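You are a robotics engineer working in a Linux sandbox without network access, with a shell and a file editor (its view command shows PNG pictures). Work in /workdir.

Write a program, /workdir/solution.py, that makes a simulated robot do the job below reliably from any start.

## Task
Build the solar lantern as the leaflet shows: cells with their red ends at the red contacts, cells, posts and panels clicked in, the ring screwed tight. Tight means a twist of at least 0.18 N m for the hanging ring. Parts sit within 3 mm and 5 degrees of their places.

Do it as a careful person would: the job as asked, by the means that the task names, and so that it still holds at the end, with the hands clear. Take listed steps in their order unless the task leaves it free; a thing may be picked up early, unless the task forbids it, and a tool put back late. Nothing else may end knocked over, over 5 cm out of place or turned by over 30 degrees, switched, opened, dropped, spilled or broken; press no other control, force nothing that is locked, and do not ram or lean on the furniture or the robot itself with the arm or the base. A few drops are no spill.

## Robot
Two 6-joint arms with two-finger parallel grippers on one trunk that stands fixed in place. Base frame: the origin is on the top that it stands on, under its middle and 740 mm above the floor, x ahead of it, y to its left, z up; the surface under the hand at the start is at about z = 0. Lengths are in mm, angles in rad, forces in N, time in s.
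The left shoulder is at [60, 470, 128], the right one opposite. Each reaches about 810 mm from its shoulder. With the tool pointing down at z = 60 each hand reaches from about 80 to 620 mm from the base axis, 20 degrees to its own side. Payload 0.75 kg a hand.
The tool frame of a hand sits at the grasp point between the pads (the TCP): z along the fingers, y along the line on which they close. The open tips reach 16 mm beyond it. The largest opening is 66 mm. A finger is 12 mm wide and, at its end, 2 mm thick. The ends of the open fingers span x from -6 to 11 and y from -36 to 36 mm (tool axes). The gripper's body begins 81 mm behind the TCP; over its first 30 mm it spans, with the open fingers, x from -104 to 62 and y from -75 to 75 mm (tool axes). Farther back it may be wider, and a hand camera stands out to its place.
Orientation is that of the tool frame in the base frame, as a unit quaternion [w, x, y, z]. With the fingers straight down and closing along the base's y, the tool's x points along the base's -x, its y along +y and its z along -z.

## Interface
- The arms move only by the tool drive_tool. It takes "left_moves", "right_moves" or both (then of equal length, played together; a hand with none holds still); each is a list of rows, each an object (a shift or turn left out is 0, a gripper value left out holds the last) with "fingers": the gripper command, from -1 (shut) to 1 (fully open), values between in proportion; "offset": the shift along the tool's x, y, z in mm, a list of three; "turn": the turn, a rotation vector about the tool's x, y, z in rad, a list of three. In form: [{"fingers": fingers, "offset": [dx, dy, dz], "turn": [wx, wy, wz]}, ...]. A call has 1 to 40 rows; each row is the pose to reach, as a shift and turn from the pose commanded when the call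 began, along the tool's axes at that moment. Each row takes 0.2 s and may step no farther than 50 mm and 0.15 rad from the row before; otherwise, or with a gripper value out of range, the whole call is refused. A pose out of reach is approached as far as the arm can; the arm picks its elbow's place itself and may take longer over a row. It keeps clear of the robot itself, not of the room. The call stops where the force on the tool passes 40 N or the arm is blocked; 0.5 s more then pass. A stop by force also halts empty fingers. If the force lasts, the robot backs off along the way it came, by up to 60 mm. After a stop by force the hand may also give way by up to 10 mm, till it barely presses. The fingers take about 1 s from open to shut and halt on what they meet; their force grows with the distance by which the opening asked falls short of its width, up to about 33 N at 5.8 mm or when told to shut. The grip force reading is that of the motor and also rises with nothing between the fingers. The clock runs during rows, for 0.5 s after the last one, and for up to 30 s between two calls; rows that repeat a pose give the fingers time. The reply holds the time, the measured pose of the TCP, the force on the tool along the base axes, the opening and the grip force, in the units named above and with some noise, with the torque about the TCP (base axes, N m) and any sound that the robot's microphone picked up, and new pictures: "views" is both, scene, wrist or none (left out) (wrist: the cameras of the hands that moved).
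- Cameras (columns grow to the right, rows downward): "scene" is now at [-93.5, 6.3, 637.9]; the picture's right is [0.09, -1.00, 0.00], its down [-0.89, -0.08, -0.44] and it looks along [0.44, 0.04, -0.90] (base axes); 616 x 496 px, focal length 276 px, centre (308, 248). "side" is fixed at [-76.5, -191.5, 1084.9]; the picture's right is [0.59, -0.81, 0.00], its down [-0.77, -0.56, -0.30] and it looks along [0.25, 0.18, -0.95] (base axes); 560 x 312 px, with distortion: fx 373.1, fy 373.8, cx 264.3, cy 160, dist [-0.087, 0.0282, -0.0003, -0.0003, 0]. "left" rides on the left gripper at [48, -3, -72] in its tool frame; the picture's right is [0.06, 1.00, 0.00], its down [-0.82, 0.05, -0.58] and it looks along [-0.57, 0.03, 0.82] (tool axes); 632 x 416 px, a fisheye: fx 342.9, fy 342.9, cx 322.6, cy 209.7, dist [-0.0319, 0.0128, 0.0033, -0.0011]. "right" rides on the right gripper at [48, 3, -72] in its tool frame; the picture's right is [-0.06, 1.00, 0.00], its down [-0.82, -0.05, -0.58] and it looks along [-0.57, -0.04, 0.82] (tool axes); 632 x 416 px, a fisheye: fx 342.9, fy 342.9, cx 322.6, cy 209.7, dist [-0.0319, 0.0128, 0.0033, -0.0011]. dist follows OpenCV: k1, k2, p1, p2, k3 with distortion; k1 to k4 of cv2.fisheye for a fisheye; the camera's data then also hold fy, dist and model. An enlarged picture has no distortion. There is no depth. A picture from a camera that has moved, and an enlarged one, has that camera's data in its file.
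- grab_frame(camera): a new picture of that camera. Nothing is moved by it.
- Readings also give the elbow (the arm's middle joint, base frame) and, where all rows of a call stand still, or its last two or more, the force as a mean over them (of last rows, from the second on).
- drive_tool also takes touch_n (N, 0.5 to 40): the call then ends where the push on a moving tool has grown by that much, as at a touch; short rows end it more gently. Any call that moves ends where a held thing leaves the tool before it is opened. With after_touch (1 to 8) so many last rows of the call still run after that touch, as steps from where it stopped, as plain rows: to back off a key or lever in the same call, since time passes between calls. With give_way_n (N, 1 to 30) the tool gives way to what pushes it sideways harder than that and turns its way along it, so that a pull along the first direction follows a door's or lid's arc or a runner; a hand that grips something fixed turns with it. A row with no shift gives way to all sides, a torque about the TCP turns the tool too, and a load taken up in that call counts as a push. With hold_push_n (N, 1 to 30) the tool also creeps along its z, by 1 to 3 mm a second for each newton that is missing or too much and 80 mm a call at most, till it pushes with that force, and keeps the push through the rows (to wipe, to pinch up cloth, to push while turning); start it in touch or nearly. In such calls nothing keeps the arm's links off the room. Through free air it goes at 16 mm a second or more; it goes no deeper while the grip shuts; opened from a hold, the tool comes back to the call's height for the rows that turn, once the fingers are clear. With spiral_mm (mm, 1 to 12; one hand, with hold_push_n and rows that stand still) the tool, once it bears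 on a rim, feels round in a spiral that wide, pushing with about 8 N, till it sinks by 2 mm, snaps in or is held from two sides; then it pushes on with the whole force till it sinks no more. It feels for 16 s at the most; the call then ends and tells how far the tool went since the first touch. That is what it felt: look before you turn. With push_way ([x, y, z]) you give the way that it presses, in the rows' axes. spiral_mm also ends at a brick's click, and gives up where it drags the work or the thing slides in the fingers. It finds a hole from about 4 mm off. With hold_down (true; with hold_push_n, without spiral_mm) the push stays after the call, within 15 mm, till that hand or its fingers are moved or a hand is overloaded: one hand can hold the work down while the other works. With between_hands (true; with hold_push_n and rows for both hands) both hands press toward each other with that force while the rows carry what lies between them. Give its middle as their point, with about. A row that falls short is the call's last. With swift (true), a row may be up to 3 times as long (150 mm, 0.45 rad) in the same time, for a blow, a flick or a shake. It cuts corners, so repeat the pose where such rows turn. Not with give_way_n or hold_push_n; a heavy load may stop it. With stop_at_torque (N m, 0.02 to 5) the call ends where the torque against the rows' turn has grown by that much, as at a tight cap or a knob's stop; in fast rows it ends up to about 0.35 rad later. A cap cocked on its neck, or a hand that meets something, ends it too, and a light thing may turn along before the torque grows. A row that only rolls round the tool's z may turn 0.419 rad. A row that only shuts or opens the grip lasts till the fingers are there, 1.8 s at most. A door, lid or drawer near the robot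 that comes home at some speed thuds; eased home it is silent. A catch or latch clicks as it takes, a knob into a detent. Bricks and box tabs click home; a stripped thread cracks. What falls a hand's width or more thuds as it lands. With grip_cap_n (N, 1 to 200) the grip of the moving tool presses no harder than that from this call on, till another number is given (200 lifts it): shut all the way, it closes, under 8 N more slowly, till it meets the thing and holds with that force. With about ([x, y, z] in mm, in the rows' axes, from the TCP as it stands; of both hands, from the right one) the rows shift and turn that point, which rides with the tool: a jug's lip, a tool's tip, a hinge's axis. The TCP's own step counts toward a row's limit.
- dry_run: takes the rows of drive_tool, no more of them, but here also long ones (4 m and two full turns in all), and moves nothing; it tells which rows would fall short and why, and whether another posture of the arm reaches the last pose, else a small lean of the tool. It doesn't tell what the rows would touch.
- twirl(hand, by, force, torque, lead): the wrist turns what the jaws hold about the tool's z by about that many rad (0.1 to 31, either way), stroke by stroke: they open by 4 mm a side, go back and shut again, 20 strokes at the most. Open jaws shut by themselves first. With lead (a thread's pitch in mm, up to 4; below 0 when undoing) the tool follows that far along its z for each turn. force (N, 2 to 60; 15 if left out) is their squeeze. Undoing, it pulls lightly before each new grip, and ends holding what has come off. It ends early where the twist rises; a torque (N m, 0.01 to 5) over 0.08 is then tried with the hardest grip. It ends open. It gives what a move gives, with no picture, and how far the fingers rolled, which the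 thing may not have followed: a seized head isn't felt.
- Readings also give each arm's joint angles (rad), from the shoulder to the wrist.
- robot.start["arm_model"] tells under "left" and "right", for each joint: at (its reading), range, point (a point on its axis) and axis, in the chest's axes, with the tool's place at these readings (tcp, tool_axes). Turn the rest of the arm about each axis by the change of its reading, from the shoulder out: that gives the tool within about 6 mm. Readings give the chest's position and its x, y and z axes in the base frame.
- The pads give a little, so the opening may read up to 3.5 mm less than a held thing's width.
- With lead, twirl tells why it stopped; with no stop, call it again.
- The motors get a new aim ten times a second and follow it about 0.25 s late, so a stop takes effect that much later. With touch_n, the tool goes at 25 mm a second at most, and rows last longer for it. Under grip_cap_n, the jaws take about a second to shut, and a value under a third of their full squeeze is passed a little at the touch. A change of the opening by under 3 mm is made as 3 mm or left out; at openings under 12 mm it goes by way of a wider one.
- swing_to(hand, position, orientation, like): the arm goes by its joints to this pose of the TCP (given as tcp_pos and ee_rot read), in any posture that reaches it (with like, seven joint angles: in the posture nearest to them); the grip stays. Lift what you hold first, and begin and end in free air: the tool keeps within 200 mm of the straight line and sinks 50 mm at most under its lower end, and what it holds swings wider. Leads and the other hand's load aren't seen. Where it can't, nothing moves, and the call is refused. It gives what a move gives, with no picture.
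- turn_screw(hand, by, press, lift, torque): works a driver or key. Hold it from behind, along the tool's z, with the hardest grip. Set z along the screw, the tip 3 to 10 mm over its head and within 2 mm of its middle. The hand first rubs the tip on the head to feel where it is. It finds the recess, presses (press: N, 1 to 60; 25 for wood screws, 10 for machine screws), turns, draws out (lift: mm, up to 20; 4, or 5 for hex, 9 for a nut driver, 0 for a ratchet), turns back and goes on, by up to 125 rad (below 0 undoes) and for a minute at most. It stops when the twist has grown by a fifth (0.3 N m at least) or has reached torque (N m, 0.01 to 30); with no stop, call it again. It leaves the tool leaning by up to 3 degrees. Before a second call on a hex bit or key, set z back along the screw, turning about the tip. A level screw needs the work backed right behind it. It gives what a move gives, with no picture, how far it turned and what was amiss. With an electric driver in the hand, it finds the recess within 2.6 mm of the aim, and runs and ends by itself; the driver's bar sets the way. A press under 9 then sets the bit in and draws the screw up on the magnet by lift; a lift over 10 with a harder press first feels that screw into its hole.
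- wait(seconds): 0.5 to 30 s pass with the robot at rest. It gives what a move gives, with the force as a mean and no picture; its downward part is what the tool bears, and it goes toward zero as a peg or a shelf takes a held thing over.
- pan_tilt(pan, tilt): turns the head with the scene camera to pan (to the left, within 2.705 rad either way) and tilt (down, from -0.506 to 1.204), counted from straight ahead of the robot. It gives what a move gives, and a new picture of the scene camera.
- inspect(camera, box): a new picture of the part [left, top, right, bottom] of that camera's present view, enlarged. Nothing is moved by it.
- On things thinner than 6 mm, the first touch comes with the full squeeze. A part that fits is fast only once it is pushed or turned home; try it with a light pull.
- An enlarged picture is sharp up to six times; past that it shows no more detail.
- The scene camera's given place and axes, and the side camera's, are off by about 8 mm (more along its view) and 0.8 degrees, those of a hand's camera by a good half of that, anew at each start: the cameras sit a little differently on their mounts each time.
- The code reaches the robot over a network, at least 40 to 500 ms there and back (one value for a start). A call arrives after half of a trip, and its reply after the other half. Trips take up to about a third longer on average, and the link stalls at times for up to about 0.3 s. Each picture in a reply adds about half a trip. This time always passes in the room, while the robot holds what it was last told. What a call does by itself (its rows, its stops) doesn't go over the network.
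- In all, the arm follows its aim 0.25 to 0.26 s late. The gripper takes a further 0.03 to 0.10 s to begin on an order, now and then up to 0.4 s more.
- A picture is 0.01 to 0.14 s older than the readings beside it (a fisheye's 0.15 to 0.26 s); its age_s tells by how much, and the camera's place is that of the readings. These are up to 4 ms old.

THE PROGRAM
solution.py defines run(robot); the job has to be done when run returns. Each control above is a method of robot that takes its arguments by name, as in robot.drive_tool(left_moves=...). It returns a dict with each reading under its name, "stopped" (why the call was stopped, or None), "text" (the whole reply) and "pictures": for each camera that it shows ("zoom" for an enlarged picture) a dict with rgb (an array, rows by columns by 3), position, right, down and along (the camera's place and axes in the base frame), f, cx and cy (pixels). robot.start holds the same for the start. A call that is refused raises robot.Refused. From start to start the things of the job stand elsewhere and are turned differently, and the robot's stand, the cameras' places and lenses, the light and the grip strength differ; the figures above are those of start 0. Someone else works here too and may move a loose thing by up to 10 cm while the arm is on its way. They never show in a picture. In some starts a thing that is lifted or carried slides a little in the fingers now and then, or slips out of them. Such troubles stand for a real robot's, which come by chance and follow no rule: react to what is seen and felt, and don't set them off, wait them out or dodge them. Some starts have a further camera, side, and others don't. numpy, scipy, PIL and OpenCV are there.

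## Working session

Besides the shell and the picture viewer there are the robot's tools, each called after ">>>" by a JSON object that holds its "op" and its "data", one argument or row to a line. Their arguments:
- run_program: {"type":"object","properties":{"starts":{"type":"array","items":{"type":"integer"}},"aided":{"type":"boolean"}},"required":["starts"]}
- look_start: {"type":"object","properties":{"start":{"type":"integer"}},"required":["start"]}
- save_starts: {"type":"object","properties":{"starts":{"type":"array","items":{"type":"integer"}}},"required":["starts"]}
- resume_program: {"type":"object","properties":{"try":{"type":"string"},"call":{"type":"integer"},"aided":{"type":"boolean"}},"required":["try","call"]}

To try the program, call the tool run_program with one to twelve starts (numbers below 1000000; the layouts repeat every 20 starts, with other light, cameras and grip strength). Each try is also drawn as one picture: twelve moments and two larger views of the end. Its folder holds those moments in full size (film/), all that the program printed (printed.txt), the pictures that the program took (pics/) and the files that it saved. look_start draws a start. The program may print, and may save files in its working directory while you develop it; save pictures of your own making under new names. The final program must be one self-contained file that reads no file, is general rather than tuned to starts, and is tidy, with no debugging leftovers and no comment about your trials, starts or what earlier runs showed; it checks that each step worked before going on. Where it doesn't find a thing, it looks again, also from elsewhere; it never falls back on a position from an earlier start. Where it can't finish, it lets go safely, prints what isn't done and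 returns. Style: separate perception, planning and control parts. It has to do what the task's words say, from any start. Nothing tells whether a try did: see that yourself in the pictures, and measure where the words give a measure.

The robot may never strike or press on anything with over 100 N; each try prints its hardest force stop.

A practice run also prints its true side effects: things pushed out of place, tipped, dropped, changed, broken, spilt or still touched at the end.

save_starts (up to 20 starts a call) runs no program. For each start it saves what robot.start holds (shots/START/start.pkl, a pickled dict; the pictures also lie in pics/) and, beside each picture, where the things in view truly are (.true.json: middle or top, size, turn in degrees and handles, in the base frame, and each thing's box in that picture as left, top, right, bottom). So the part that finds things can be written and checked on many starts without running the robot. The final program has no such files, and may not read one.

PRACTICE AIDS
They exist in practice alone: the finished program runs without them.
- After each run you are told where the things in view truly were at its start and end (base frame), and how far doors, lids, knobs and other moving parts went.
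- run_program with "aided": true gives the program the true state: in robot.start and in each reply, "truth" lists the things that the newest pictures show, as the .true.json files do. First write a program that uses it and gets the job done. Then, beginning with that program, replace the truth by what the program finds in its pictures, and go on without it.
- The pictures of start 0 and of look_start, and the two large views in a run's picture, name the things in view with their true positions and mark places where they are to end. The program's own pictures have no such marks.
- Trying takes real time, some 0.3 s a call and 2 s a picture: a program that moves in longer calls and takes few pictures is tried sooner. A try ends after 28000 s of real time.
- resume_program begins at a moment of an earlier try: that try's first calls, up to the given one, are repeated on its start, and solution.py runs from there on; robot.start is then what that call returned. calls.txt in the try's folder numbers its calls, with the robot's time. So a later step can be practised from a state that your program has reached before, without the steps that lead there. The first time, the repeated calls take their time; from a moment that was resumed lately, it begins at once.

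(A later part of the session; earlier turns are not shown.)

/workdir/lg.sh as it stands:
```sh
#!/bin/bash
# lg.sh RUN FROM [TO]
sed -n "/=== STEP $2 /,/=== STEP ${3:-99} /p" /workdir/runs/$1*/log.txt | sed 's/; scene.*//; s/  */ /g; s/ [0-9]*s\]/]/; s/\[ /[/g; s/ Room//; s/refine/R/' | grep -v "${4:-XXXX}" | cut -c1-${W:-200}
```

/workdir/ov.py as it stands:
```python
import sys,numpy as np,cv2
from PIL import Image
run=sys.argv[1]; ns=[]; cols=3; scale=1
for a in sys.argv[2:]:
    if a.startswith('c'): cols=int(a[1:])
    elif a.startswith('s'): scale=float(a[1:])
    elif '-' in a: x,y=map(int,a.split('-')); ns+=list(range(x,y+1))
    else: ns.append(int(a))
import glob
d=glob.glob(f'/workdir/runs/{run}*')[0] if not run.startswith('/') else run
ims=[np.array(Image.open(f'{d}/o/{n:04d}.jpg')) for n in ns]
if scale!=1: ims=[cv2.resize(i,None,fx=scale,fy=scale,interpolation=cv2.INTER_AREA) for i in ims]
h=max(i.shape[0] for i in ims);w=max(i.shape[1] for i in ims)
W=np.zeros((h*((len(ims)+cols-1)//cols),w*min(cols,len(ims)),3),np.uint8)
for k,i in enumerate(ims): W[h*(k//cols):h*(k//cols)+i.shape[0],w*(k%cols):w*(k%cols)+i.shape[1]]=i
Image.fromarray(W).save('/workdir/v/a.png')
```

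View /workdir/runs/037_start35/film.png

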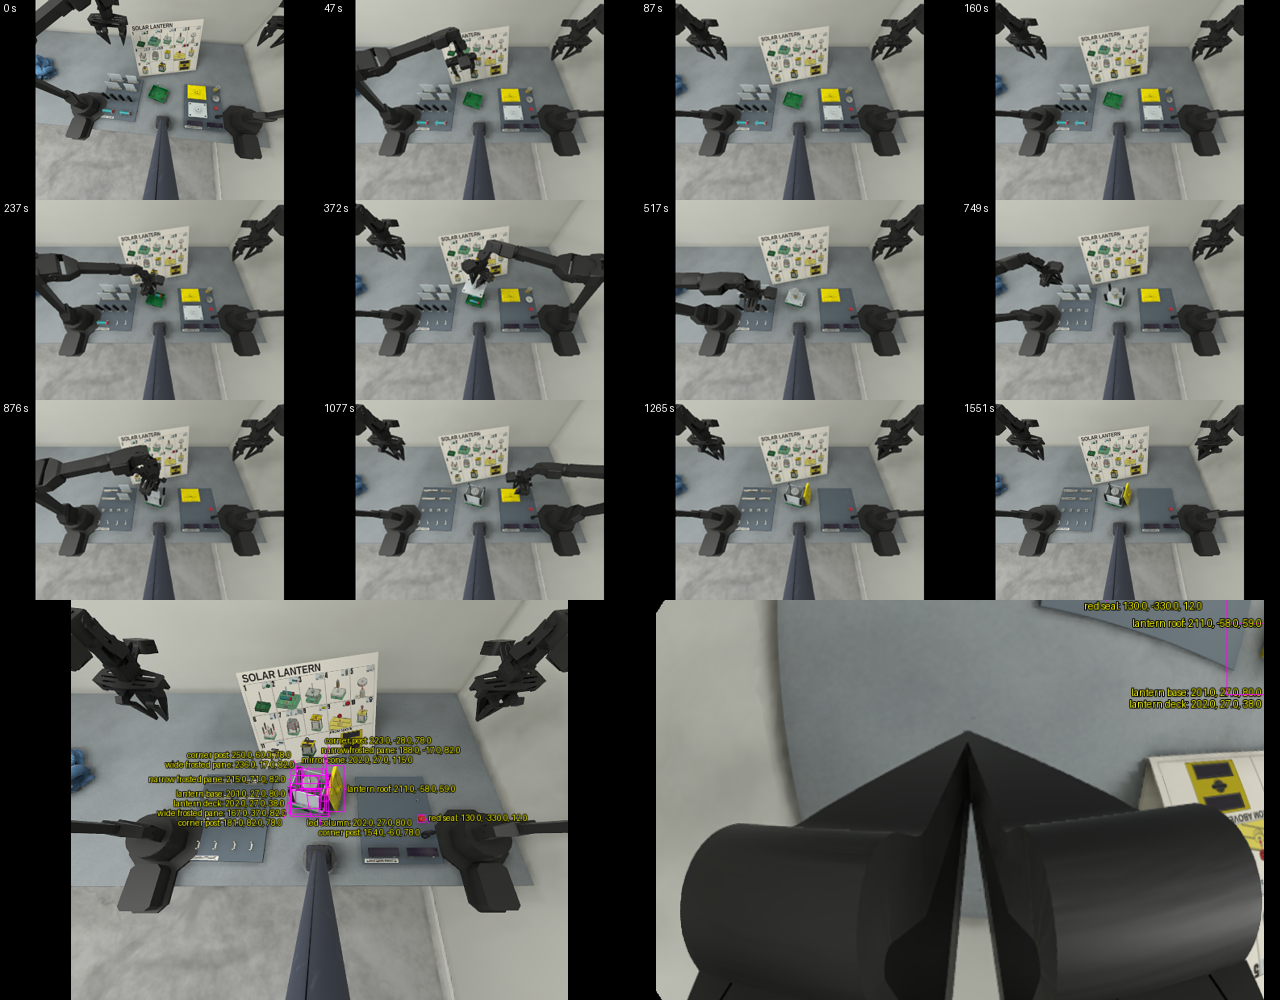

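```bash
cd /workdir && grep -H "! install.*slipped\|! install.*not seen" runs/*/log.txt | sed 's/runs.//; s/.log.txt//; s/  */ /g'; grep -H "left the tool" runs/*/log.txt | sed 's/runs.//; s/.log.txt//; s/  */ /g' | cut -c1-90; python3 - <<'E'
import glob,re,numpy as np
for f in sorted(glob.glob('runs/037*/log.txt')):
    L=open(f).read().split('\n')
    for i,l in enumerate(L):
        if ' track ' in l and '> check_grip' in L[i-1] and '=>' in l:
            v=[float(x) for x in l.split('=>')[1].replace('|',' ').split()]
            if (max(map(abs,v[:3]))>2.5 or max(map(abs,v[3:]))>3):
                print(f[5:16],re.sub(' +',' ',l)[:170],'|',re.sub(' +',' ',L[i-2])[8:30])
E
grep -c . runs/0[23]*/calls.txt | awk -F: '$2>150' | sed 's/runs.//; s/.calls.txt//' | tr '\n' ' '; W=170 ./lg.sh 037_start27 14 15 "acquire\|confirm\|slide" | head -48
```

```text
026_start17:[239 543s] ! install the cell slipped out of the fingers
037_start35:[692 1085s] ! install the roof slipped out of the fingers
037_start35:[712 1120s] ! install the roof slipped out of the fingers
024_start17:[769 1343s] CALL drive_tool stopped in row 6 (right hand): the held thing left
024_start17:[769 1343s] ! slide the arm was stopped: stopped in row 6 (right hand): the he
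024_start17:[769 1343s] ! take the arm was stopped: stopped in row 6 (right hand): the hel
024_start17:[769 1343s] ! fetch the arm was stopped: stopped in row 6 (right hand): the he
024_start17:[769 1343s] ! install the arm was stopped: stopped in row 6 (right hand): the 
026_start17:[239 543s] CALL drive_tool stopped in row 8 (left hand): the held thing left t
037_start35:[692 1085s] CALL drive_tool stopped in row 6 (right hand): the held thing left
037_start35:[712 1120s] CALL drive_tool stopped in row 15 (right hand): the held thing lef
037_start27 [284 456s] track deck [110, 111] 0.80/230 0.93/299 | 0.80/230 0.93/299 | 0.80/230 0.93/299 | 0.80/229 0.93/299 => 0.2 0.0 -0.1 |-1.6 0.2 -3.8 | s] > size_up right (-0
037_start27 [834 1239s] track seal [266, 267] 0.93/229 0.00/0 | 0.85/220 0.00/0 | 0.90/227 0.00/0 | 0.80/210 0.00/0 => -0.4 0.1 0.1 |-0.2 -4.9 -0.1 | 8s] < slide (131.0,-32
037_start27 [1065 1547s] track ring [346, 347] 0.92/123 0.00/0 | 0.89/161 0.00/0 | 0.85/129 0.00/0 | 0.89/160 0.00/0 => -1.1 0.1 -3.1 |-0.2 -1.9 -0.2 | 46s] < slide (90.7,-81
037_start38 [679 1142s] track seal [223, 224] 0.91/226 0.00/0 | 0.86/238 0.00/0 | 0.91/223 0.00/0 | 0.80/209 0.00/0 => -0.9 -0.0 0.8 |0.1 -5.3 -0.1 | 1s] < slide (128.0,-32
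020_start6:831 021_start6:891 022_start6:1014 023_start6:1072 024_start0:639 024_start17:769 025_start6:1030 026_start0:1715 026_start10:1043 026_start12:429 026_start17:341 027_start0:380 028_start0:1815 029_start0:1756 030_start21:1178 030_start27:772 030_start28:666 030_start29:1360 031_start21:870 031_start27:252 031_start28:765 031_start29:1160 031_start34:1174 031_start38:649 031_start39:790 035_start27:175 037_start27:1372 037_start34:966 037_start35:931 037_start38:1057 [821] === STEP 14 call 821 real 1106 setbacks 0
[821] > install seal (0.0,0.0,141.2 y0.0 l0.0)
[821] > fetch seal (0.0,0.0,141.2 y0.0 l0.0)
[821] > take seal Grasp
[821] > grasp seal Grasp
[822] < travel (135.4,-313.3,69.5 y-120.5 l165.0) miss [0.14 -0.08 -0.44][-0.16 -0.02 -0.06] F[1.5 4.9 -0.1] w0.0
[823] > locate right seal
[826] track seal [264, 265] 0.87/217 1.00/9 | 0.87/218 1.00/8 | 0.87/217 1.00/9 | 0.87/217 1.00/9 => -1.0 0.9 0.4 |0.0 0.0 0.0
[826] < locate 1.39 
[831] > check_grip right
[834] track seal [266, 267] 0.93/229 0.00/0 | 0.85/220 0.00/0 | 0.90/227 0.00/0 | 0.80/210 0.00/0 => -0.4 0.1 0.1 |-0.2 -4.9 -0.1
[834] < fetch right 
[834] > insert right (0.0,0.0,141.2 y0.0 l0.0)
[836] < travel (198.4,23.7,188.8 y46.0 l160.4) miss [-1.72 0.04 0.34][0.01 0.16 -0.08] F[-2.9 -9. -3.3] w20.1 load(-0.4,-1.7,170.3 y119.9 l0.2)
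[836] > enter right (-0.0,-0.0,141.2 y120.0 l0.0)
[836] > size_up right (-0.0,-0.0,141.2 y120.0 l0.0)
[836] > check_grip right
[839] track seal [268, 269] 0.80/186 0.00/0 | 0.81/196 0.00/0 | 0.80/189 0.00/0 | 0.81/189 0.00/0 => -0.3 -0.1 0.3 |-0.1 -0.2 -0.1
[842] R [270, 271] base 0.99/256, roof 0.90/199, seal 0.80/188 ; base 1.0 1.3 -0.1 |-0.3 -0.4 -0.2
[845] < dip (200.3,23.9,179.9 y45.7 l160.6) 7 miss [-0.37 -0.83 6. ] droop[-1.43 -1.42] F[-1.6 -7.4 -1.8] w20.1 load(0.9,-0.7,166.0 y119.9 l0.6)
[848] R [272, 273] base 0.99/256, roof 0.90/206, seal 0.00/0 ; base 0.0 0.0 -0.1 |-0.3 -0.4 -0.0
[849] < dip (200.4,23.9,179.9 y45.7 l160.6) 3.50 miss [-0.29 0.83 5.94] droop[-0.47 -4.2 ] F[-0.2 -0.2 1.5] w20.1 load(-0.7,-0.2,165.9 y120.0 l1.0)
[850] < dip (200.4,23.9,179.9 y45.7 l160.6) -4.50 miss [0.85 0.5 -1.5 ] droop[-0.47 -4.2 ] F[-0.4 -7.9 0.5] w20.1 load(-0.1,0.9,158.5 y119.9 l0.2)
[851] < dip (200.4,23.9,179.9 y45.7 l160.6) -4.50 miss [0.84 0.37 -1.5 ] droop[-0.47 -4.2 ] F[-0.8 -7.4 0.5] w20.1 load(-0.0,0.8,158.5 y119.9 l0.2)
[852] < enter False 
[852] > enter right (-0.0,-0.0,141.2 y120.0 l0.0)
[852] > size_up right (-0.0,-0.0,141.2 y120.0 l0.0)
[852] > check_grip right
[855] track seal [274, 275] 0.78/186 0.00/0 | 0.77/188 0.00/0 | 0.78/190 0.00/0 | 0.77/184 0.00/0 => 0.0 0.0 -0.1 |-0.2 0.0 -0.2
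[858] R [276, 277] base 0.99/254, roof 0.89/215, seal 0.78/190 ; base 0.1 0.0 -0.1 |-0.3 -0.4 -0.0
[860] < dip (200.4,23.8,179.8 y45.6 l160.5) 7 miss [-0.08 -1.41 7.87] droop[-1.17 -4.52] F[-0.2 -3.4 0.5] w20.1 load(1.5,-0.6,167.9 y119.9 l0.6)
[863] R [278, 279] base 0.98/253, roof 0.91/214, seal 0.00/0 ; base -0.0 -0.0 -0.1 |-0.3 -0.4 0.0
[864] < dip (200.4,23.8,179.8 y45.6 l160.5) 3.50 miss [-0.11 -1.33 3.84] droop[-1.14 -1.99] F[-1. -4.5 -0.8] w20.1 load(1.4,-0.6,163.8 y119.9 l0.1)
[865] < dip (200.4,23.8,179.8 y45.6 l160.5) -4.50 miss [0.4 0.53 -1.57] droop[-1.14 -1.99] F[-1.6 -7.3 1.3] w20.1 load(-0.3,0.4,158.4 y119.9 l0.2)
[866] < dip (200.4,23.8,179.8 y45.6 l160.5) -4.50 miss [0.4 0.61 -1.67] droop[-1.14 -1.99] F[-2.5 -9.2 1.8] w20.1 load(-0.4,0.5,158.3 y119.9 l0.2)
[867] < enter False 
[867] > enter right (-0.0,-0.0,141.2 y120.0 l0.0)
[867] > size_up right (-0.0,-0.0,141.2 y120.0 l0.0)
[867] > check_grip right
[870] track seal [280, 281] 0.81/191 0.00/0 | 0.75/182 0.00/0 | 0.78/190 0.00/0 | 0.81/192 0.00/0 => 0.0 0.0 -0.1 |-0.2 0.1 -0.1
[873] R [282, 283] base 0.98/253, roof 0.88/216, seal 0.79/199 ; base 0.0 0.0 -0.1 |-0.3 -0.4 -0.0
[875] < dip (201.2,23.8,179.8 y45.5 l160.6) 7 miss [-0.26 -0.61 7.45] droop[0.2 -3.27] F[-1. -3.8 -0.5] w20.1 load(0.9,0.2,167.4 y119.6 l1.1)
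[878] R [284, 285] base 0.98/252, roof 0.90/215, seal 0.00/0 ; base -0.0 0.0 -0.1 |-0.3 -0.4 0.0
[879] < dip (201.2,23.8,179.8 y45.5 l160.6) 3.50 miss [0.05 0.29 4.84] droop[0.71 -4.77] F[-1.1 -2. 0.7] w20.1 load(0.1,0.8,164.8 y119.9 l0.9)
[880] < dip (201.2,23.8,179.8 y45.5 l160.6) -4.50 miss [-0.2 0.49 -1.59] droop[0.71 -4.77] F[-0.9 -1.6 4.4] w20.1 load(-0.2,0.6,158.4 y119.9 l0.2)
[881] < dip (201.2,23.8,179.8 y45.5 l160.6) -4.50 miss [-0.2 0.61 -1.58] droop[0.71 -4.77] F[-1.5 -1.9 4. ] w20.1 load(-0.3,0.7,158.4 y120.0 l0.3)
[882] < enter False 
[882] ! insert the seal doesn't enter
```

```bash
cd /workdir && python3 ov.py 037_start27 264-273 c4 s0.6; W=170 ./lg.sh 037_start27 14 15 "acquire\|confirm\|slide" | grep "dip.*-4.5\|seal \[" | tail -22 | sed 's/(.*) -4.50//; s/droop.*F/F/'
```

```text
[899] < dip  miss [0.21 0.03 -1.39] F[-0.8 -7.3 0.6] w20.1 load(-0.1,-0.7,158.6 y120.0 l0.3)
[900] < dip  miss [0.24 0.02 -1.39] F[-1.9 -7.8 0.9] w20.1 load(-0.1,-0.6,158.6 y120.0 l0.3)
[904] track seal [293, 294] 0.82/196 0.00/0 | 0.81/193 0.00/0 | 0.81/194 0.00/0 | 0.80/192 0.00/0 => -0.0 -0.0 0.1 |-0.1 0.0 -0.1
[914] < dip  miss [0.55 0.89 -1.53] F[-1.9 -10.9 0.7] w20.1 load(-1.4,0.9,158.5 y119.8 l0.5)
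[915] < dip  miss [0.56 0.99 -1.53] F[-1.2 -6.7 2.6] w20.1 load(-1.5,0.9,158.5 y119.9 l0.5)
[919] track seal [299, 300] 0.74/174 0.00/0 | 0.74/173 0.00/0 | 0.74/172 0.00/0 | 0.74/174 0.00/0 => 0.0 0.0 -0.1 |-0.0 -0.1 -0.1
[929] < dip  miss [0. 1.39 -1.25] F[-1.5 -6. 1.5] w20.1 load(-0.5,0.1,158.8 y120.2 l0.3)
[930] < dip  miss [-0. 1.62 -1.25] F[-0.7 -4.3 4.6] w20.1 load(-0.7,0.1,158.8 y120.1 l0.4)
[936] track seal [306, 307] 0.78/185 0.00/0 | 0.77/182 0.00/0 | 0.77/182 0.00/0 | 0.76/182 0.00/0 => -0.0 0.0 0.0 |0.0 0.0 0.1
[946] < dip  miss [1.03 -0.03 -1.4 ] F[-0.1 -6.3 1.1] w20.1 load(0.8,2.3,158.6 y119.8 l0.4)
[947] < dip  miss [1.02 -0.05 -1.4 ] F[0.5 -5.7 2.6] w20.1 load(0.9,2.3,158.6 y119.8 l0.4)
[951] track seal [312, 313] 0.72/163 0.00/0 | 0.73/173 0.00/0 | 0.73/174 0.00/0 | 0.73/164 0.00/0 => -0.0 -0.0 0.1 |0.0 -0.1 0.1
[961] < dip  miss [-0.01 -0.47 -2.38] F[-2.3 -9.3 3.8] w20.1 load(0.1,-1.7,157.6 y120.0 l0.3)
[962] < dip  miss [-0.11 -0.47 -2.38] F[-2.7 -7.7 3.3] w20.1 load(0.1,-1.8,157.6 y120.0 l0.3)
[966] track seal [318, 319] 0.82/196 0.00/0 | 0.82/201 0.00/0 | 0.81/194 0.00/0 | 0.81/195 0.00/0 => 0.0 -0.0 0.0 |-0.1 0.2 -0.1
[978] < dip  miss [-0.08 -0.14 -1.31] F[-1. -5.9 2.8] w20.1 load(-1.2,0.2,158.7 y120.0 l0.5)
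[979] < dip  miss [-0.08 -0.04 -1.3 ] F[-1.3 -4.9 2. ] w20.1 load(-1.3,0.2,158.7 y120.0 l0.4)
[1000] track seal [328, 329] 0.86/272 0.89/71 | 0.84/266 0.89/71 | 0.63/197 0.89/71 | 0.86/272 0.88/70 => -1.9 -0.7 -1.1 |0.1 0.1 -0.0
[1008] track seal [330, 331] 0.79/204 0.91/42 | 0.80/206 0.92/43 | 0.79/203 0.92/44 | 0.80/207 0.92/43 => -0.9 0.0 1.2 |0.0 -0.9 -0.1
[1012] track seal [332, 333] 0.46/118 0.00/0 | 0.46/121 0.00/0 | 0.47/122 0.00/0 | 0.46/117 0.00/0 => -0.0 0.1 -0.5 |0.5 2.4 -0.3
[1022] < dip  miss [0.19 0.43 -3.46] F[-1.3 -5.5 1.3] w20.5 load(1.2,-0.2,156.5 y-30.1 l0.1)
[1031] TRUE base (205.0,26.0,0.0 y-73.0 l0.0) red seal [-1. 1.] z142.0 y-147 t0
```

View /workdir/v/a.png

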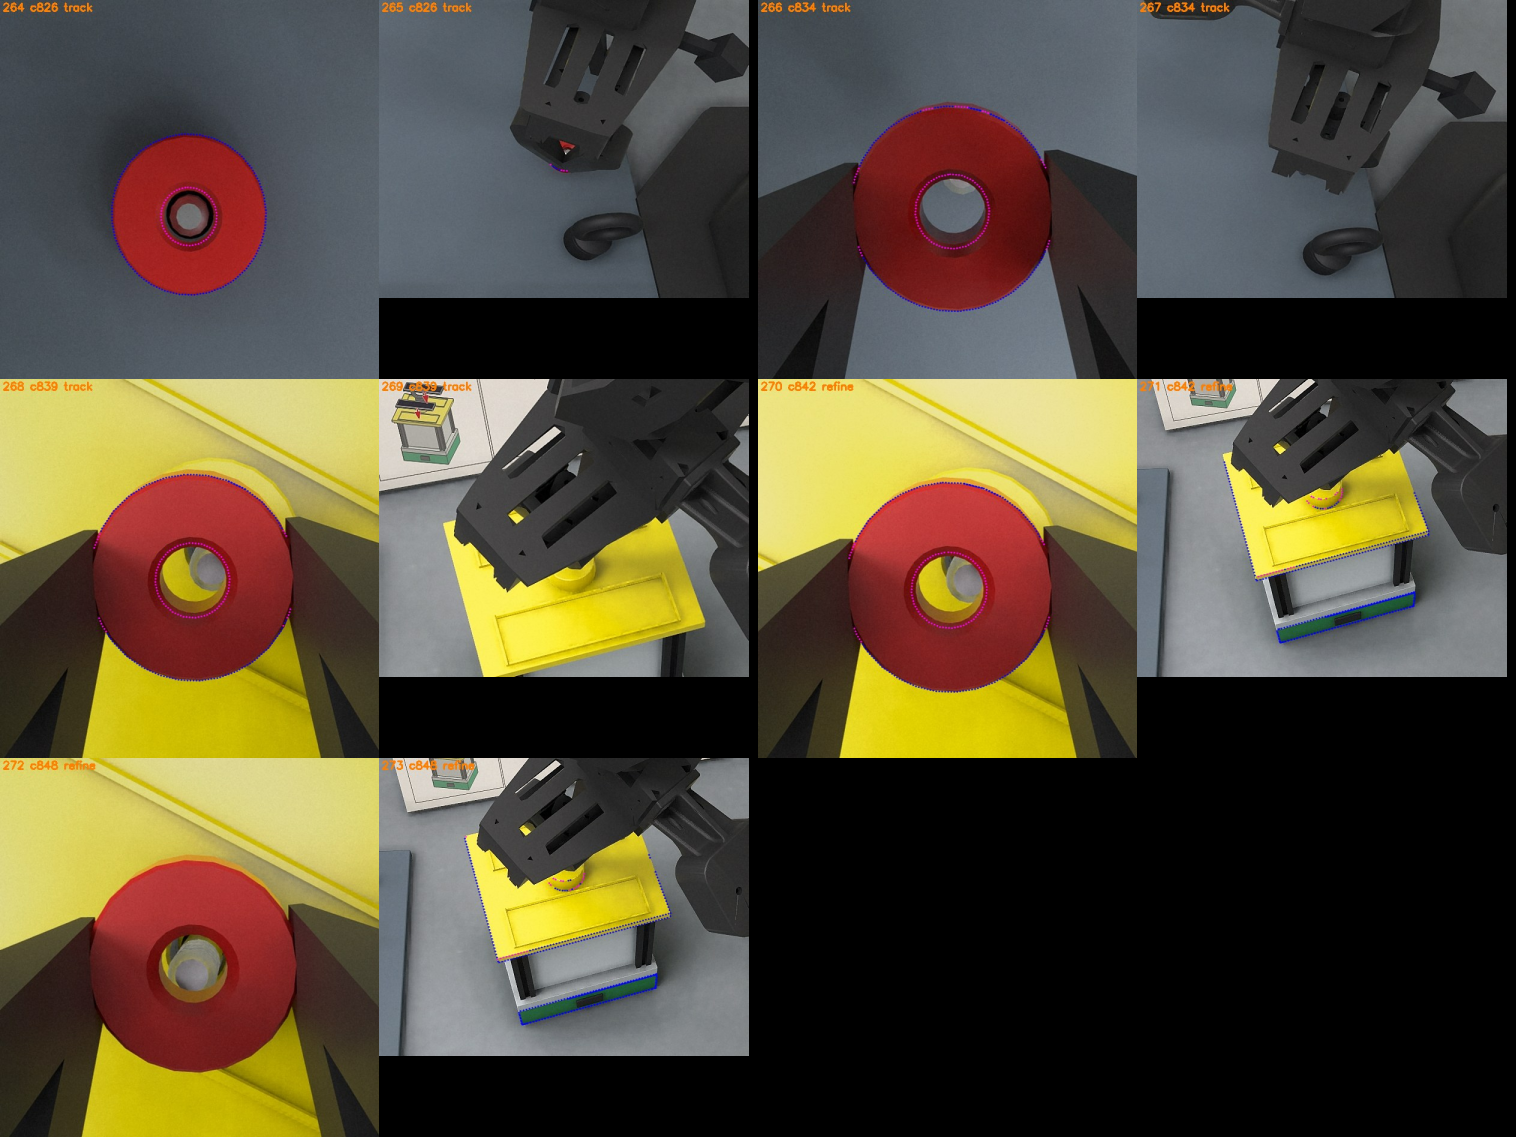

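```bash
cd /workdir && ls && wc -l src/*.py && cat src/h_job.py
```

```text
base0.py
build.py
dev.py
ds
e1.py
e2.py
e3.py
e4.py
ed.py
jl.py
lg.sh
log.txt
mont.py
off.py
old
ov.py
p0.txt
p1.txt
pic.py
pics
runs
shots
solution.py
src
src_bak_036
start0
t_a.py
t_cal.py
t_dim.py
t_f2.py
t_f3.py
t_f4.py
t_find.py
t_finger.py
t_grip.py
t_j.py
t_l.py
t_leaf.py
t_m.py
t_mod.py
t_n.py
t_pl2.py
t_pl3.py
t_plan.py
t_route.py
t_st.py
t_tip.py
t_tr.py
t_why.py
v
x_cal.py
x_job.py
x_t.py
x_tiles.py
z_dev.py
   223 src/a_geom.py
   212 src/b_kit.py
   383 src/c_track.py
   231 src/d_find.py
   414 src/e_kin.py
   207 src/f_arm.py
   245 src/g_bench.py
   359 src/h_job.py
  2274 total


# ---------------------------------------------------------------- the job

PATIENCE = 8            # setbacks in a row before the job is given up
TIGHT = 0.29            # N m more than it takes to run the ring down
SEAL_SPRING = 0.25      # N m per rad, once the ring bears on the seal
PROBES = [np.zeros(3)] * 2 + [rot_z(a) @ [r, 0, 0] for r in (0.8, 1.5) for a in (0, 180, 90, -90)]


class Builder:
    """Takes the leaflet's steps in turn, and picks up the thread after a setback."""

    def __init__(self, bench):
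        self.bench = bench
        self.done = self.setbacks = self.probes = 0
        self.unheard = 0    # clicks that are still owed after all pressing
        self.twists = []

    def build(self):
        while self.done < len(STEPS) and self.setbacks < PATIENCE:
            try:
                if self.setbacks:
                    self.recover()
                if not self.bench.home:
                    self.bench.prepare(self.setbacks)
                self.install(*STEPS[self.done])
                self.done, self.setbacks, self.probes = self.done + 1, 0, 0
            except Setback as setback:
                print(f"Step {self.done + 1}: {setback}.")
                self.setbacks += 1

    def finish(self):
        """Set down whatever is still held, and clear the hands."""
        for hand in self.bench.hands:
            for action in (self.put_away, self.withdraw, self.bench.park):
                with contextlib.suppress(Setback):
                    action(hand)

    def recover(self):
        bench = self.bench
        for hand in bench.hands:
            part = hand.load
            if part and (part is bench.base or (self.setbacks % 3 == 0 and part.kind.stand is not None)):
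                self.put_away(hand)
            if not hand.load:
                self.withdraw(hand)
                bench.park(hand)
        if bench.home:
            bench.find_lantern()
            if not any(hand.load for hand in bench.hands):
                bench.survey()

    def withdraw(self, hand):
        """Back an empty hand away from whatever it is close to."""
        arm = self.bench.arms[hand]
        if not hand.load and self.bench.room(hand).clearance(hand.pieces(hand.tool.pose)) < 12:
            arm.jaws(hand.width + 6)
            with contextlib.suppress(Setback):
                arm.slide(backed(hand.tool.pose, 30))

    def put_away(self, hand):
        """Set a held part down on the bare work top."""
        bench, part = self.bench, hand.load
        if part is bench.base:
            self.set_down(hand, flat(*part.pose.p[:2], BASE.rest, part.pose.yaw))
        elif part:
            self.draw_out(hand)
            place = plan_rest(hand, bench.room(hand), bare_spots(part.kind, bench.surroundings(part) + bench.trays))
            if place:
                self.carry(hand, place)

    def install(self, kind, seat):
        bench = self.bench
        part = bench.seated(kind, seat)
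        if not part:
            hand = next((hand for hand in bench.hands if hand.load), None) or self.fetch(kind, seat)
            part = hand.load
            self.fasten(hand, self.insert(hand, seat))
        elif kind is RING and not self.tight():
            self.fasten(self.regrip(part), part.local)
        self.secure(part)

    def stand_lantern(self):
        """Set the lantern where both hands reach it with ease."""
        bench, base = self.bench, self.bench.base
        stand = plan_stand(base, bench.home, bench.surroundings(base) + bench.trays)
        if gap(stand, base.pose)[0] < 12 or bench.lantern([ROOF]):
            return
        hand = min(bench.hands, key=lambda hand: np.linalg.norm(hand.foot - base.pose.p))
        grasp = plan_grasp(hand, Room([b for b in bench.fixtures + bench.parts if b is not base]), base, BASE.grips, stand, 0)
        if grasp:
            self.grasp(base, grasp)
            arm = bench.arms[hand]
            arm.slide(hand.tool.pose.raised(9), free=False)
            arm.slide(stand.raised(9) @ hand.grip, 6.0, free=False)
            self.set_down(hand, stand)
            views = [bench.look(hand, corners_of([base])), bench.scene.view(corners_of([base]))]
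            bench.fit_lantern([(view, bench.lantern()) for view in views], 6.0, {})

    def fetch(self, kind, seat):
        """Take up a part, in a grip that serves to fit it. Returns the hand."""
        bench = self.bench
        self.stand_lantern()
        if not bench.loose(kind):
            bench.search(kind)
        part = min(bench.loose(kind), key=lambda part: abs(part.pose.p[1]))
        room, place = Room(bench.surroundings(part)), bench.base.pose @ seat
        grasp = plan_fitting(bench.hands, room, part, place)
        if not grasp:
            detour = plan_detour(bench.hands, room, part, place, bare_spots(part.kind, bench.surroundings(part) + bench.trays))
            if detour:
                self.take(part, detour)
                self.carry(detour.hand, detour.put)
                grasp = plan_fitting(bench.hands, room, part, place)
        if not grasp:
            raise Setback(f"there is no way to take the {kind.name} to its seat")
        self.take(part, grasp)
        return grasp.hand

    def regrip(self, part):
        """Take hold of a part where it sits. Returns the hand."""
        bench = self.bench
        grasp = plan_fitting(bench.hands, Room(bench.surroundings(part)), part, part.pose)
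        if not grasp:
            raise Setback(f"there is no way to take hold of the {part.kind.name}")
        self.grasp(part, grasp)
        return grasp.hand

    def grasp(self, part, grasp):
        bench, hand, kind = self.bench, grasp.hand, part.kind
        arm = bench.arms[hand]
        bench.make_way(hand)
        part.local = part.local @ grasp.take
        for _ in range(3):
            arm.travel(bench.room(hand), backed(part.pose @ grasp.grip, 45))
            arm.jaws(WIDEST)
            if bench.locate(hand, part) < 10:
                break
        if ease(hand, Room(bench.surroundings(part)), taking(kind, part.pose @ grasp.grip), 2.0) < 0:
            raise Setback(f"the {kind.name} can't be taken as planned")
        arm.jaws(kind.width + 12)
        goal = part.pose @ grasp.grip
        arm.slide(backed(goal, 20))
        arm.settle(goal, FINGERTIP)
        grip = grasp.grip.nudged(goal.twist_to(hand.tool.pose) * [1, 0, 1, 0, 1, 0])
        if not max(kind.width - 5, 0.5) < arm.jaws(0) < kind.width + 2:
            raise Setback(f"the grip missed the {kind.name}")
        hand.load, hand.pinch.local = part, PINCH
        part.parent, part.local = hand.pinch, PINCH.inv() @ grip.inv()

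    def take(self, part, grasp):
        self.grasp(part, grasp)
        for pose in way_out(grasp.hand, part):
            self.bench.arms[grasp.hand].slide(pose)
        self.draw_out(grasp.hand)
        if part.kind not in PANES:
            self.bench.check_grip(grasp.hand)

    def draw_out(self, hand):
        """Lift a held part straight up till it is clear of everything, as far as the arm reaches."""
        lifts = [hand.tool.pose.raised(rise) for rise in range(headroom(self.bench.room(hand), hand.load), 0, -5)]
        highest = next(filter(hand.reaches, lifts), None)
        if highest:
            self.bench.arms[hand].slide(highest, free=False)

    def carry(self, hand, place):
        self.bench.arms[hand].travel(self.bench.room(hand), place.raised(10) @ hand.grip)
        self.set_down(hand, place)

    def set_down(self, hand, place):
        arm = self.bench.arms[hand]
        arm.slide(place.raised(3) @ hand.grip, free=False)
        arm.slide(place.raised(-3) @ hand.grip, free=False)
        arm.relax()
        pose = hand.load.pose
        self.let_go(hand, None, flat(*pose.p[:2], place.p[2], pose.yaw))

    def let_go(self, hand, parent, local):
        arm, part = self.bench.arms[hand], hand.load
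        arm.jaws(part.kind.width + (SLACK if part.kind.width > 10 else 8))
        hand.load, part.parent, part.local = None, parent, local
        arm.slide(backed(hand.tool.pose, 40))
        arm.jaws(part.kind.width + 25)

    def insert(self, hand, seat):
        """Bring the held part down into its seat. Returns the seat, turned as the part lies in it."""
        bench, kind = self.bench, hand.load.kind
        self.draw_out(hand)
        place = plan_approach(hand, bench.room(hand), bench.base.pose @ seat)
        if not place:
            raise Setback(f"the {kind.name} can't be fitted as it is held")
        seat = bench.base.pose.inv() @ place
        bench.arms[hand].travel(bench.room(hand), self.over(hand, seat, kind.entry + kind.hover))
        if not any(self.enter(hand, seat) for _ in range(3)):
            raise Setback(f"the {kind.name} doesn't enter")
        if not any(self.lower(hand, seat) for _ in range(3)):
            raise Setback(f"the {kind.name} doesn't go home")
        return seat

    def over(self, hand, seat, height):
        """The tool's pose that holds its part so high over a seat."""
        return (self.bench.base.pose @ seat).raised(height) @ hand.grip

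    def height(self, hand, seat):
        """How high the held part is over a seat."""
        return hand.load.pose.p[2] - (self.bench.base.pose @ seat).p[2]

    def size_up(self, hand, seat):
        """From over its seat, see how the part lies in the fingers and where the lantern stands."""
        bench, kind = self.bench, hand.load.kind
        if kind in PANES:
            # Beside the lantern, the pane's lower end shows against the bare work top.
            beside = hand.tool.pose.shifted(32 * unit(bench.base.pose.R @ seat.p * [1, 1, 0]))
            if hand.reaches(beside):
                bench.arms[hand].slide(beside)
            bench.check_pane(hand)
            bench.arms[hand].slide(self.over(hand, seat, kind.entry + kind.hover))
        else:
            bench.check_grip(hand)
        bench.sight(hand, 3.0, grip_too=kind not in PANES)

    def enter(self, hand, seat):
        """Aim the held part just over where it meets the lantern, and dip it. Returns whether it went in."""
        bench, kind = self.bench, hand.load.kind
        arm, probe = bench.arms[hand], PROBES[self.probes % len(PROBES)]

        def aim():
            return self.over(hand, seat, kind.entry).shifted(probe), hand.grip.inv().p

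        self.size_up(hand, seat)
        for _ in range(3):
            arm.hover(*aim(), 11)
            arm.dip(*aim(), 7)
            if bench.sight(hand, 1.0) < 2.5:
                break
        arm.dip(*aim(), 3.5)
        self.probes += 1
        for _ in range(2):
            arm.dip(*aim(), -4.5)
            if kind is PANEL or self.height(hand, seat) < kind.entry - 2.8:
                return True
        arm.slide(hand.tool.pose.raised(kind.entry + kind.hover - self.height(hand, seat)), free=False)
        return False

    def lower(self, hand, seat):
        """Take a part that has entered down to its seat. Returns whether it got there."""
        arm, kind = self.bench.arms[hand], hand.load.kind
        # A pane is let go just short of its seat, since pushing it there would lever the posts.
        last = 4 if kind in PANES else -3
        stages = [kind.entry - depth for depth in (12, 35, 70) if 20 < kind.entry - depth < self.height(hand, seat)]
        for height in stages + [10] * (kind.entry > 15):
            arm.slide(self.over(hand, seat, height), free=False)
            if self.height(hand, seat) > height + 6:
                raise Setback(f"the {kind.name} sticks")
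        if kind in (DECK, ROOF):
            self.bench.sight(hand, 1.5)
        arm.slide(self.over(hand, seat, last), free=False)
        self.bench.sight(hand, 1.5)
        arm.relax()
        return self.height(hand, seat) < (7 if kind in (CELL, PANEL) else 4 if kind is POST else 8 if last > 0 else 2.5)

    def fasten(self, hand, seat):
        """Click or screw the held part in, as it needs, and let go of it."""
        bench, part = self.bench, hand.load
        try:
            if part.kind is RING:
                self.screw(hand)
            elif part.kind in (CELL, POST):
                self.press_home(hand, hand.grip.inv().p, part.kind.click, self.clicks_due() + 1)
        finally:
            if hand.load:
                pose = bench.base.pose.inv() @ part.pose
                self.let_go(hand, bench.base, flat(0, 0, pose.p[2], pose.yaw) if part.kind is RING else seat)

    def clicks_due(self):
        return sum(part.kind.click > 0 for part in self.bench.lantern()) - self.unheard

    def press_home(self, hand, point, hardest, clicks):
        """Press ever harder till the count of clicks is reached."""
        arm, start = self.bench.arms[hand], hand.tool.pose(point)
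        for force in np.arange(6, hardest + 1, 4):
            drift = (hand.tool.pose(point) - start)[:2]
            if self.bench.link.clicks >= clicks or np.linalg.norm(drift) > 4:
                break
            arm.press(force, point, -1.5 * drift)
        arm.relax()

    def secure(self, latest):
        """If a click is owed, press on the fits till it is heard; the part that was put in last comes first."""
        bench, link = self.bench, self.bench.link
        fits = [part for part in bench.lantern() if part is latest and part.kind.click or part.kind is POST]
        for part in sorted(fits, key=lambda part: np.linalg.norm(part.centre - latest.centre)) * 2:
            if link.clicks < self.clicks_due():
                self.push(part)
        if link.clicks < self.clicks_due() and latest.kind.click and self.setbacks < 4:
            latest.attach(None)
            raise Setback(f"the {latest.kind.name} doesn't click")
        self.unheard += self.clicks_due() - link.clicks

    def push(self, part):
        """Press on a part, or on what covers it, with the shut fingertips."""
        bench = self.bench
        above = part.centre * [1, 1, 0] + [0, 0, 300]
        point = above - [0, 0, min(cast(bench.lantern(), above + [dx, 0, 0], np.array([[0, 0, -1.0]]))[0][0] for dx in (0, 2))]
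        for hand in sorted(bench.hands, key=lambda hand: np.linalg.norm(hand.tool.pose.p - point)):
            arm = bench.arms[hand]
            bench.make_way(hand)
            arm.jaws(0)
            pose = plan_push(hand, bench.room(hand), point)
            if pose:
                arm.travel(bench.room(hand), pose.raised(20))
                arm.settle(pose.raised(5), FINGERTIP)
                arm.slide(pose.raised(-2), free=False)
                self.press_home(hand, FINGERTIP, part.kind.click, bench.link.clicks + 1)
                arm.slide(hand.tool.pose.raised(25))
                return

    def rise(self):
        """By how much the ring's twist has grown over what it takes to run it down."""
        return self.twists[-1] - np.median(self.twists) if self.twists else 0.0

    def tight(self):
        return self.rise() > TIGHT

    def screw(self, hand):
        """Run the ring down, half a turn to a stroke, and tighten it while pressing the lantern to the work top."""
        arm, point = self.bench.arms[hand], hand.grip.inv().p
        turned = bearing = pressed = 0.0
        while not self.tight():
            if turned > 9 * 2 * np.pi or bearing > 2.4:
                raise Setback("the ring doesn't get tight")
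            if arm.roll_left() < 0.1:
                arm.relax()
                arm.jaws(50)
                arm.roll(-np.pi)
                arm.jaws(0)
                pressed = 0.0
            force = 12 + 4 * min(self.setbacks, 3) if self.rise() > 0.08 else 4
            if force > pressed:
                arm.press(force, point)
                pressed = force
            step = min(arm.roll_left(), np.clip((TIGHT + 0.02 - self.rise()) / SEAL_SPRING, 0.1, 0.8))
            self.twists.append(arm.roll(step, pause=5))
            turned, bearing = turned + step, (bearing + step) * (self.rise() > 0.12)
        arm.relax()


def run(robot):
    builder = Builder(Bench(robot))
    builder.build()
    builder.finish()
    undone = [kind.name for kind, _ in STEPS[builder.done:]]
    if undone:
        print("Not done: " + ", ".join(undone) + ".")
    if builder.unheard > 0:
        print(f"{builder.unheard} of the click fits did not take.")
    if not undone and builder.unheard <= 0:
        print("The lantern is built.")
```

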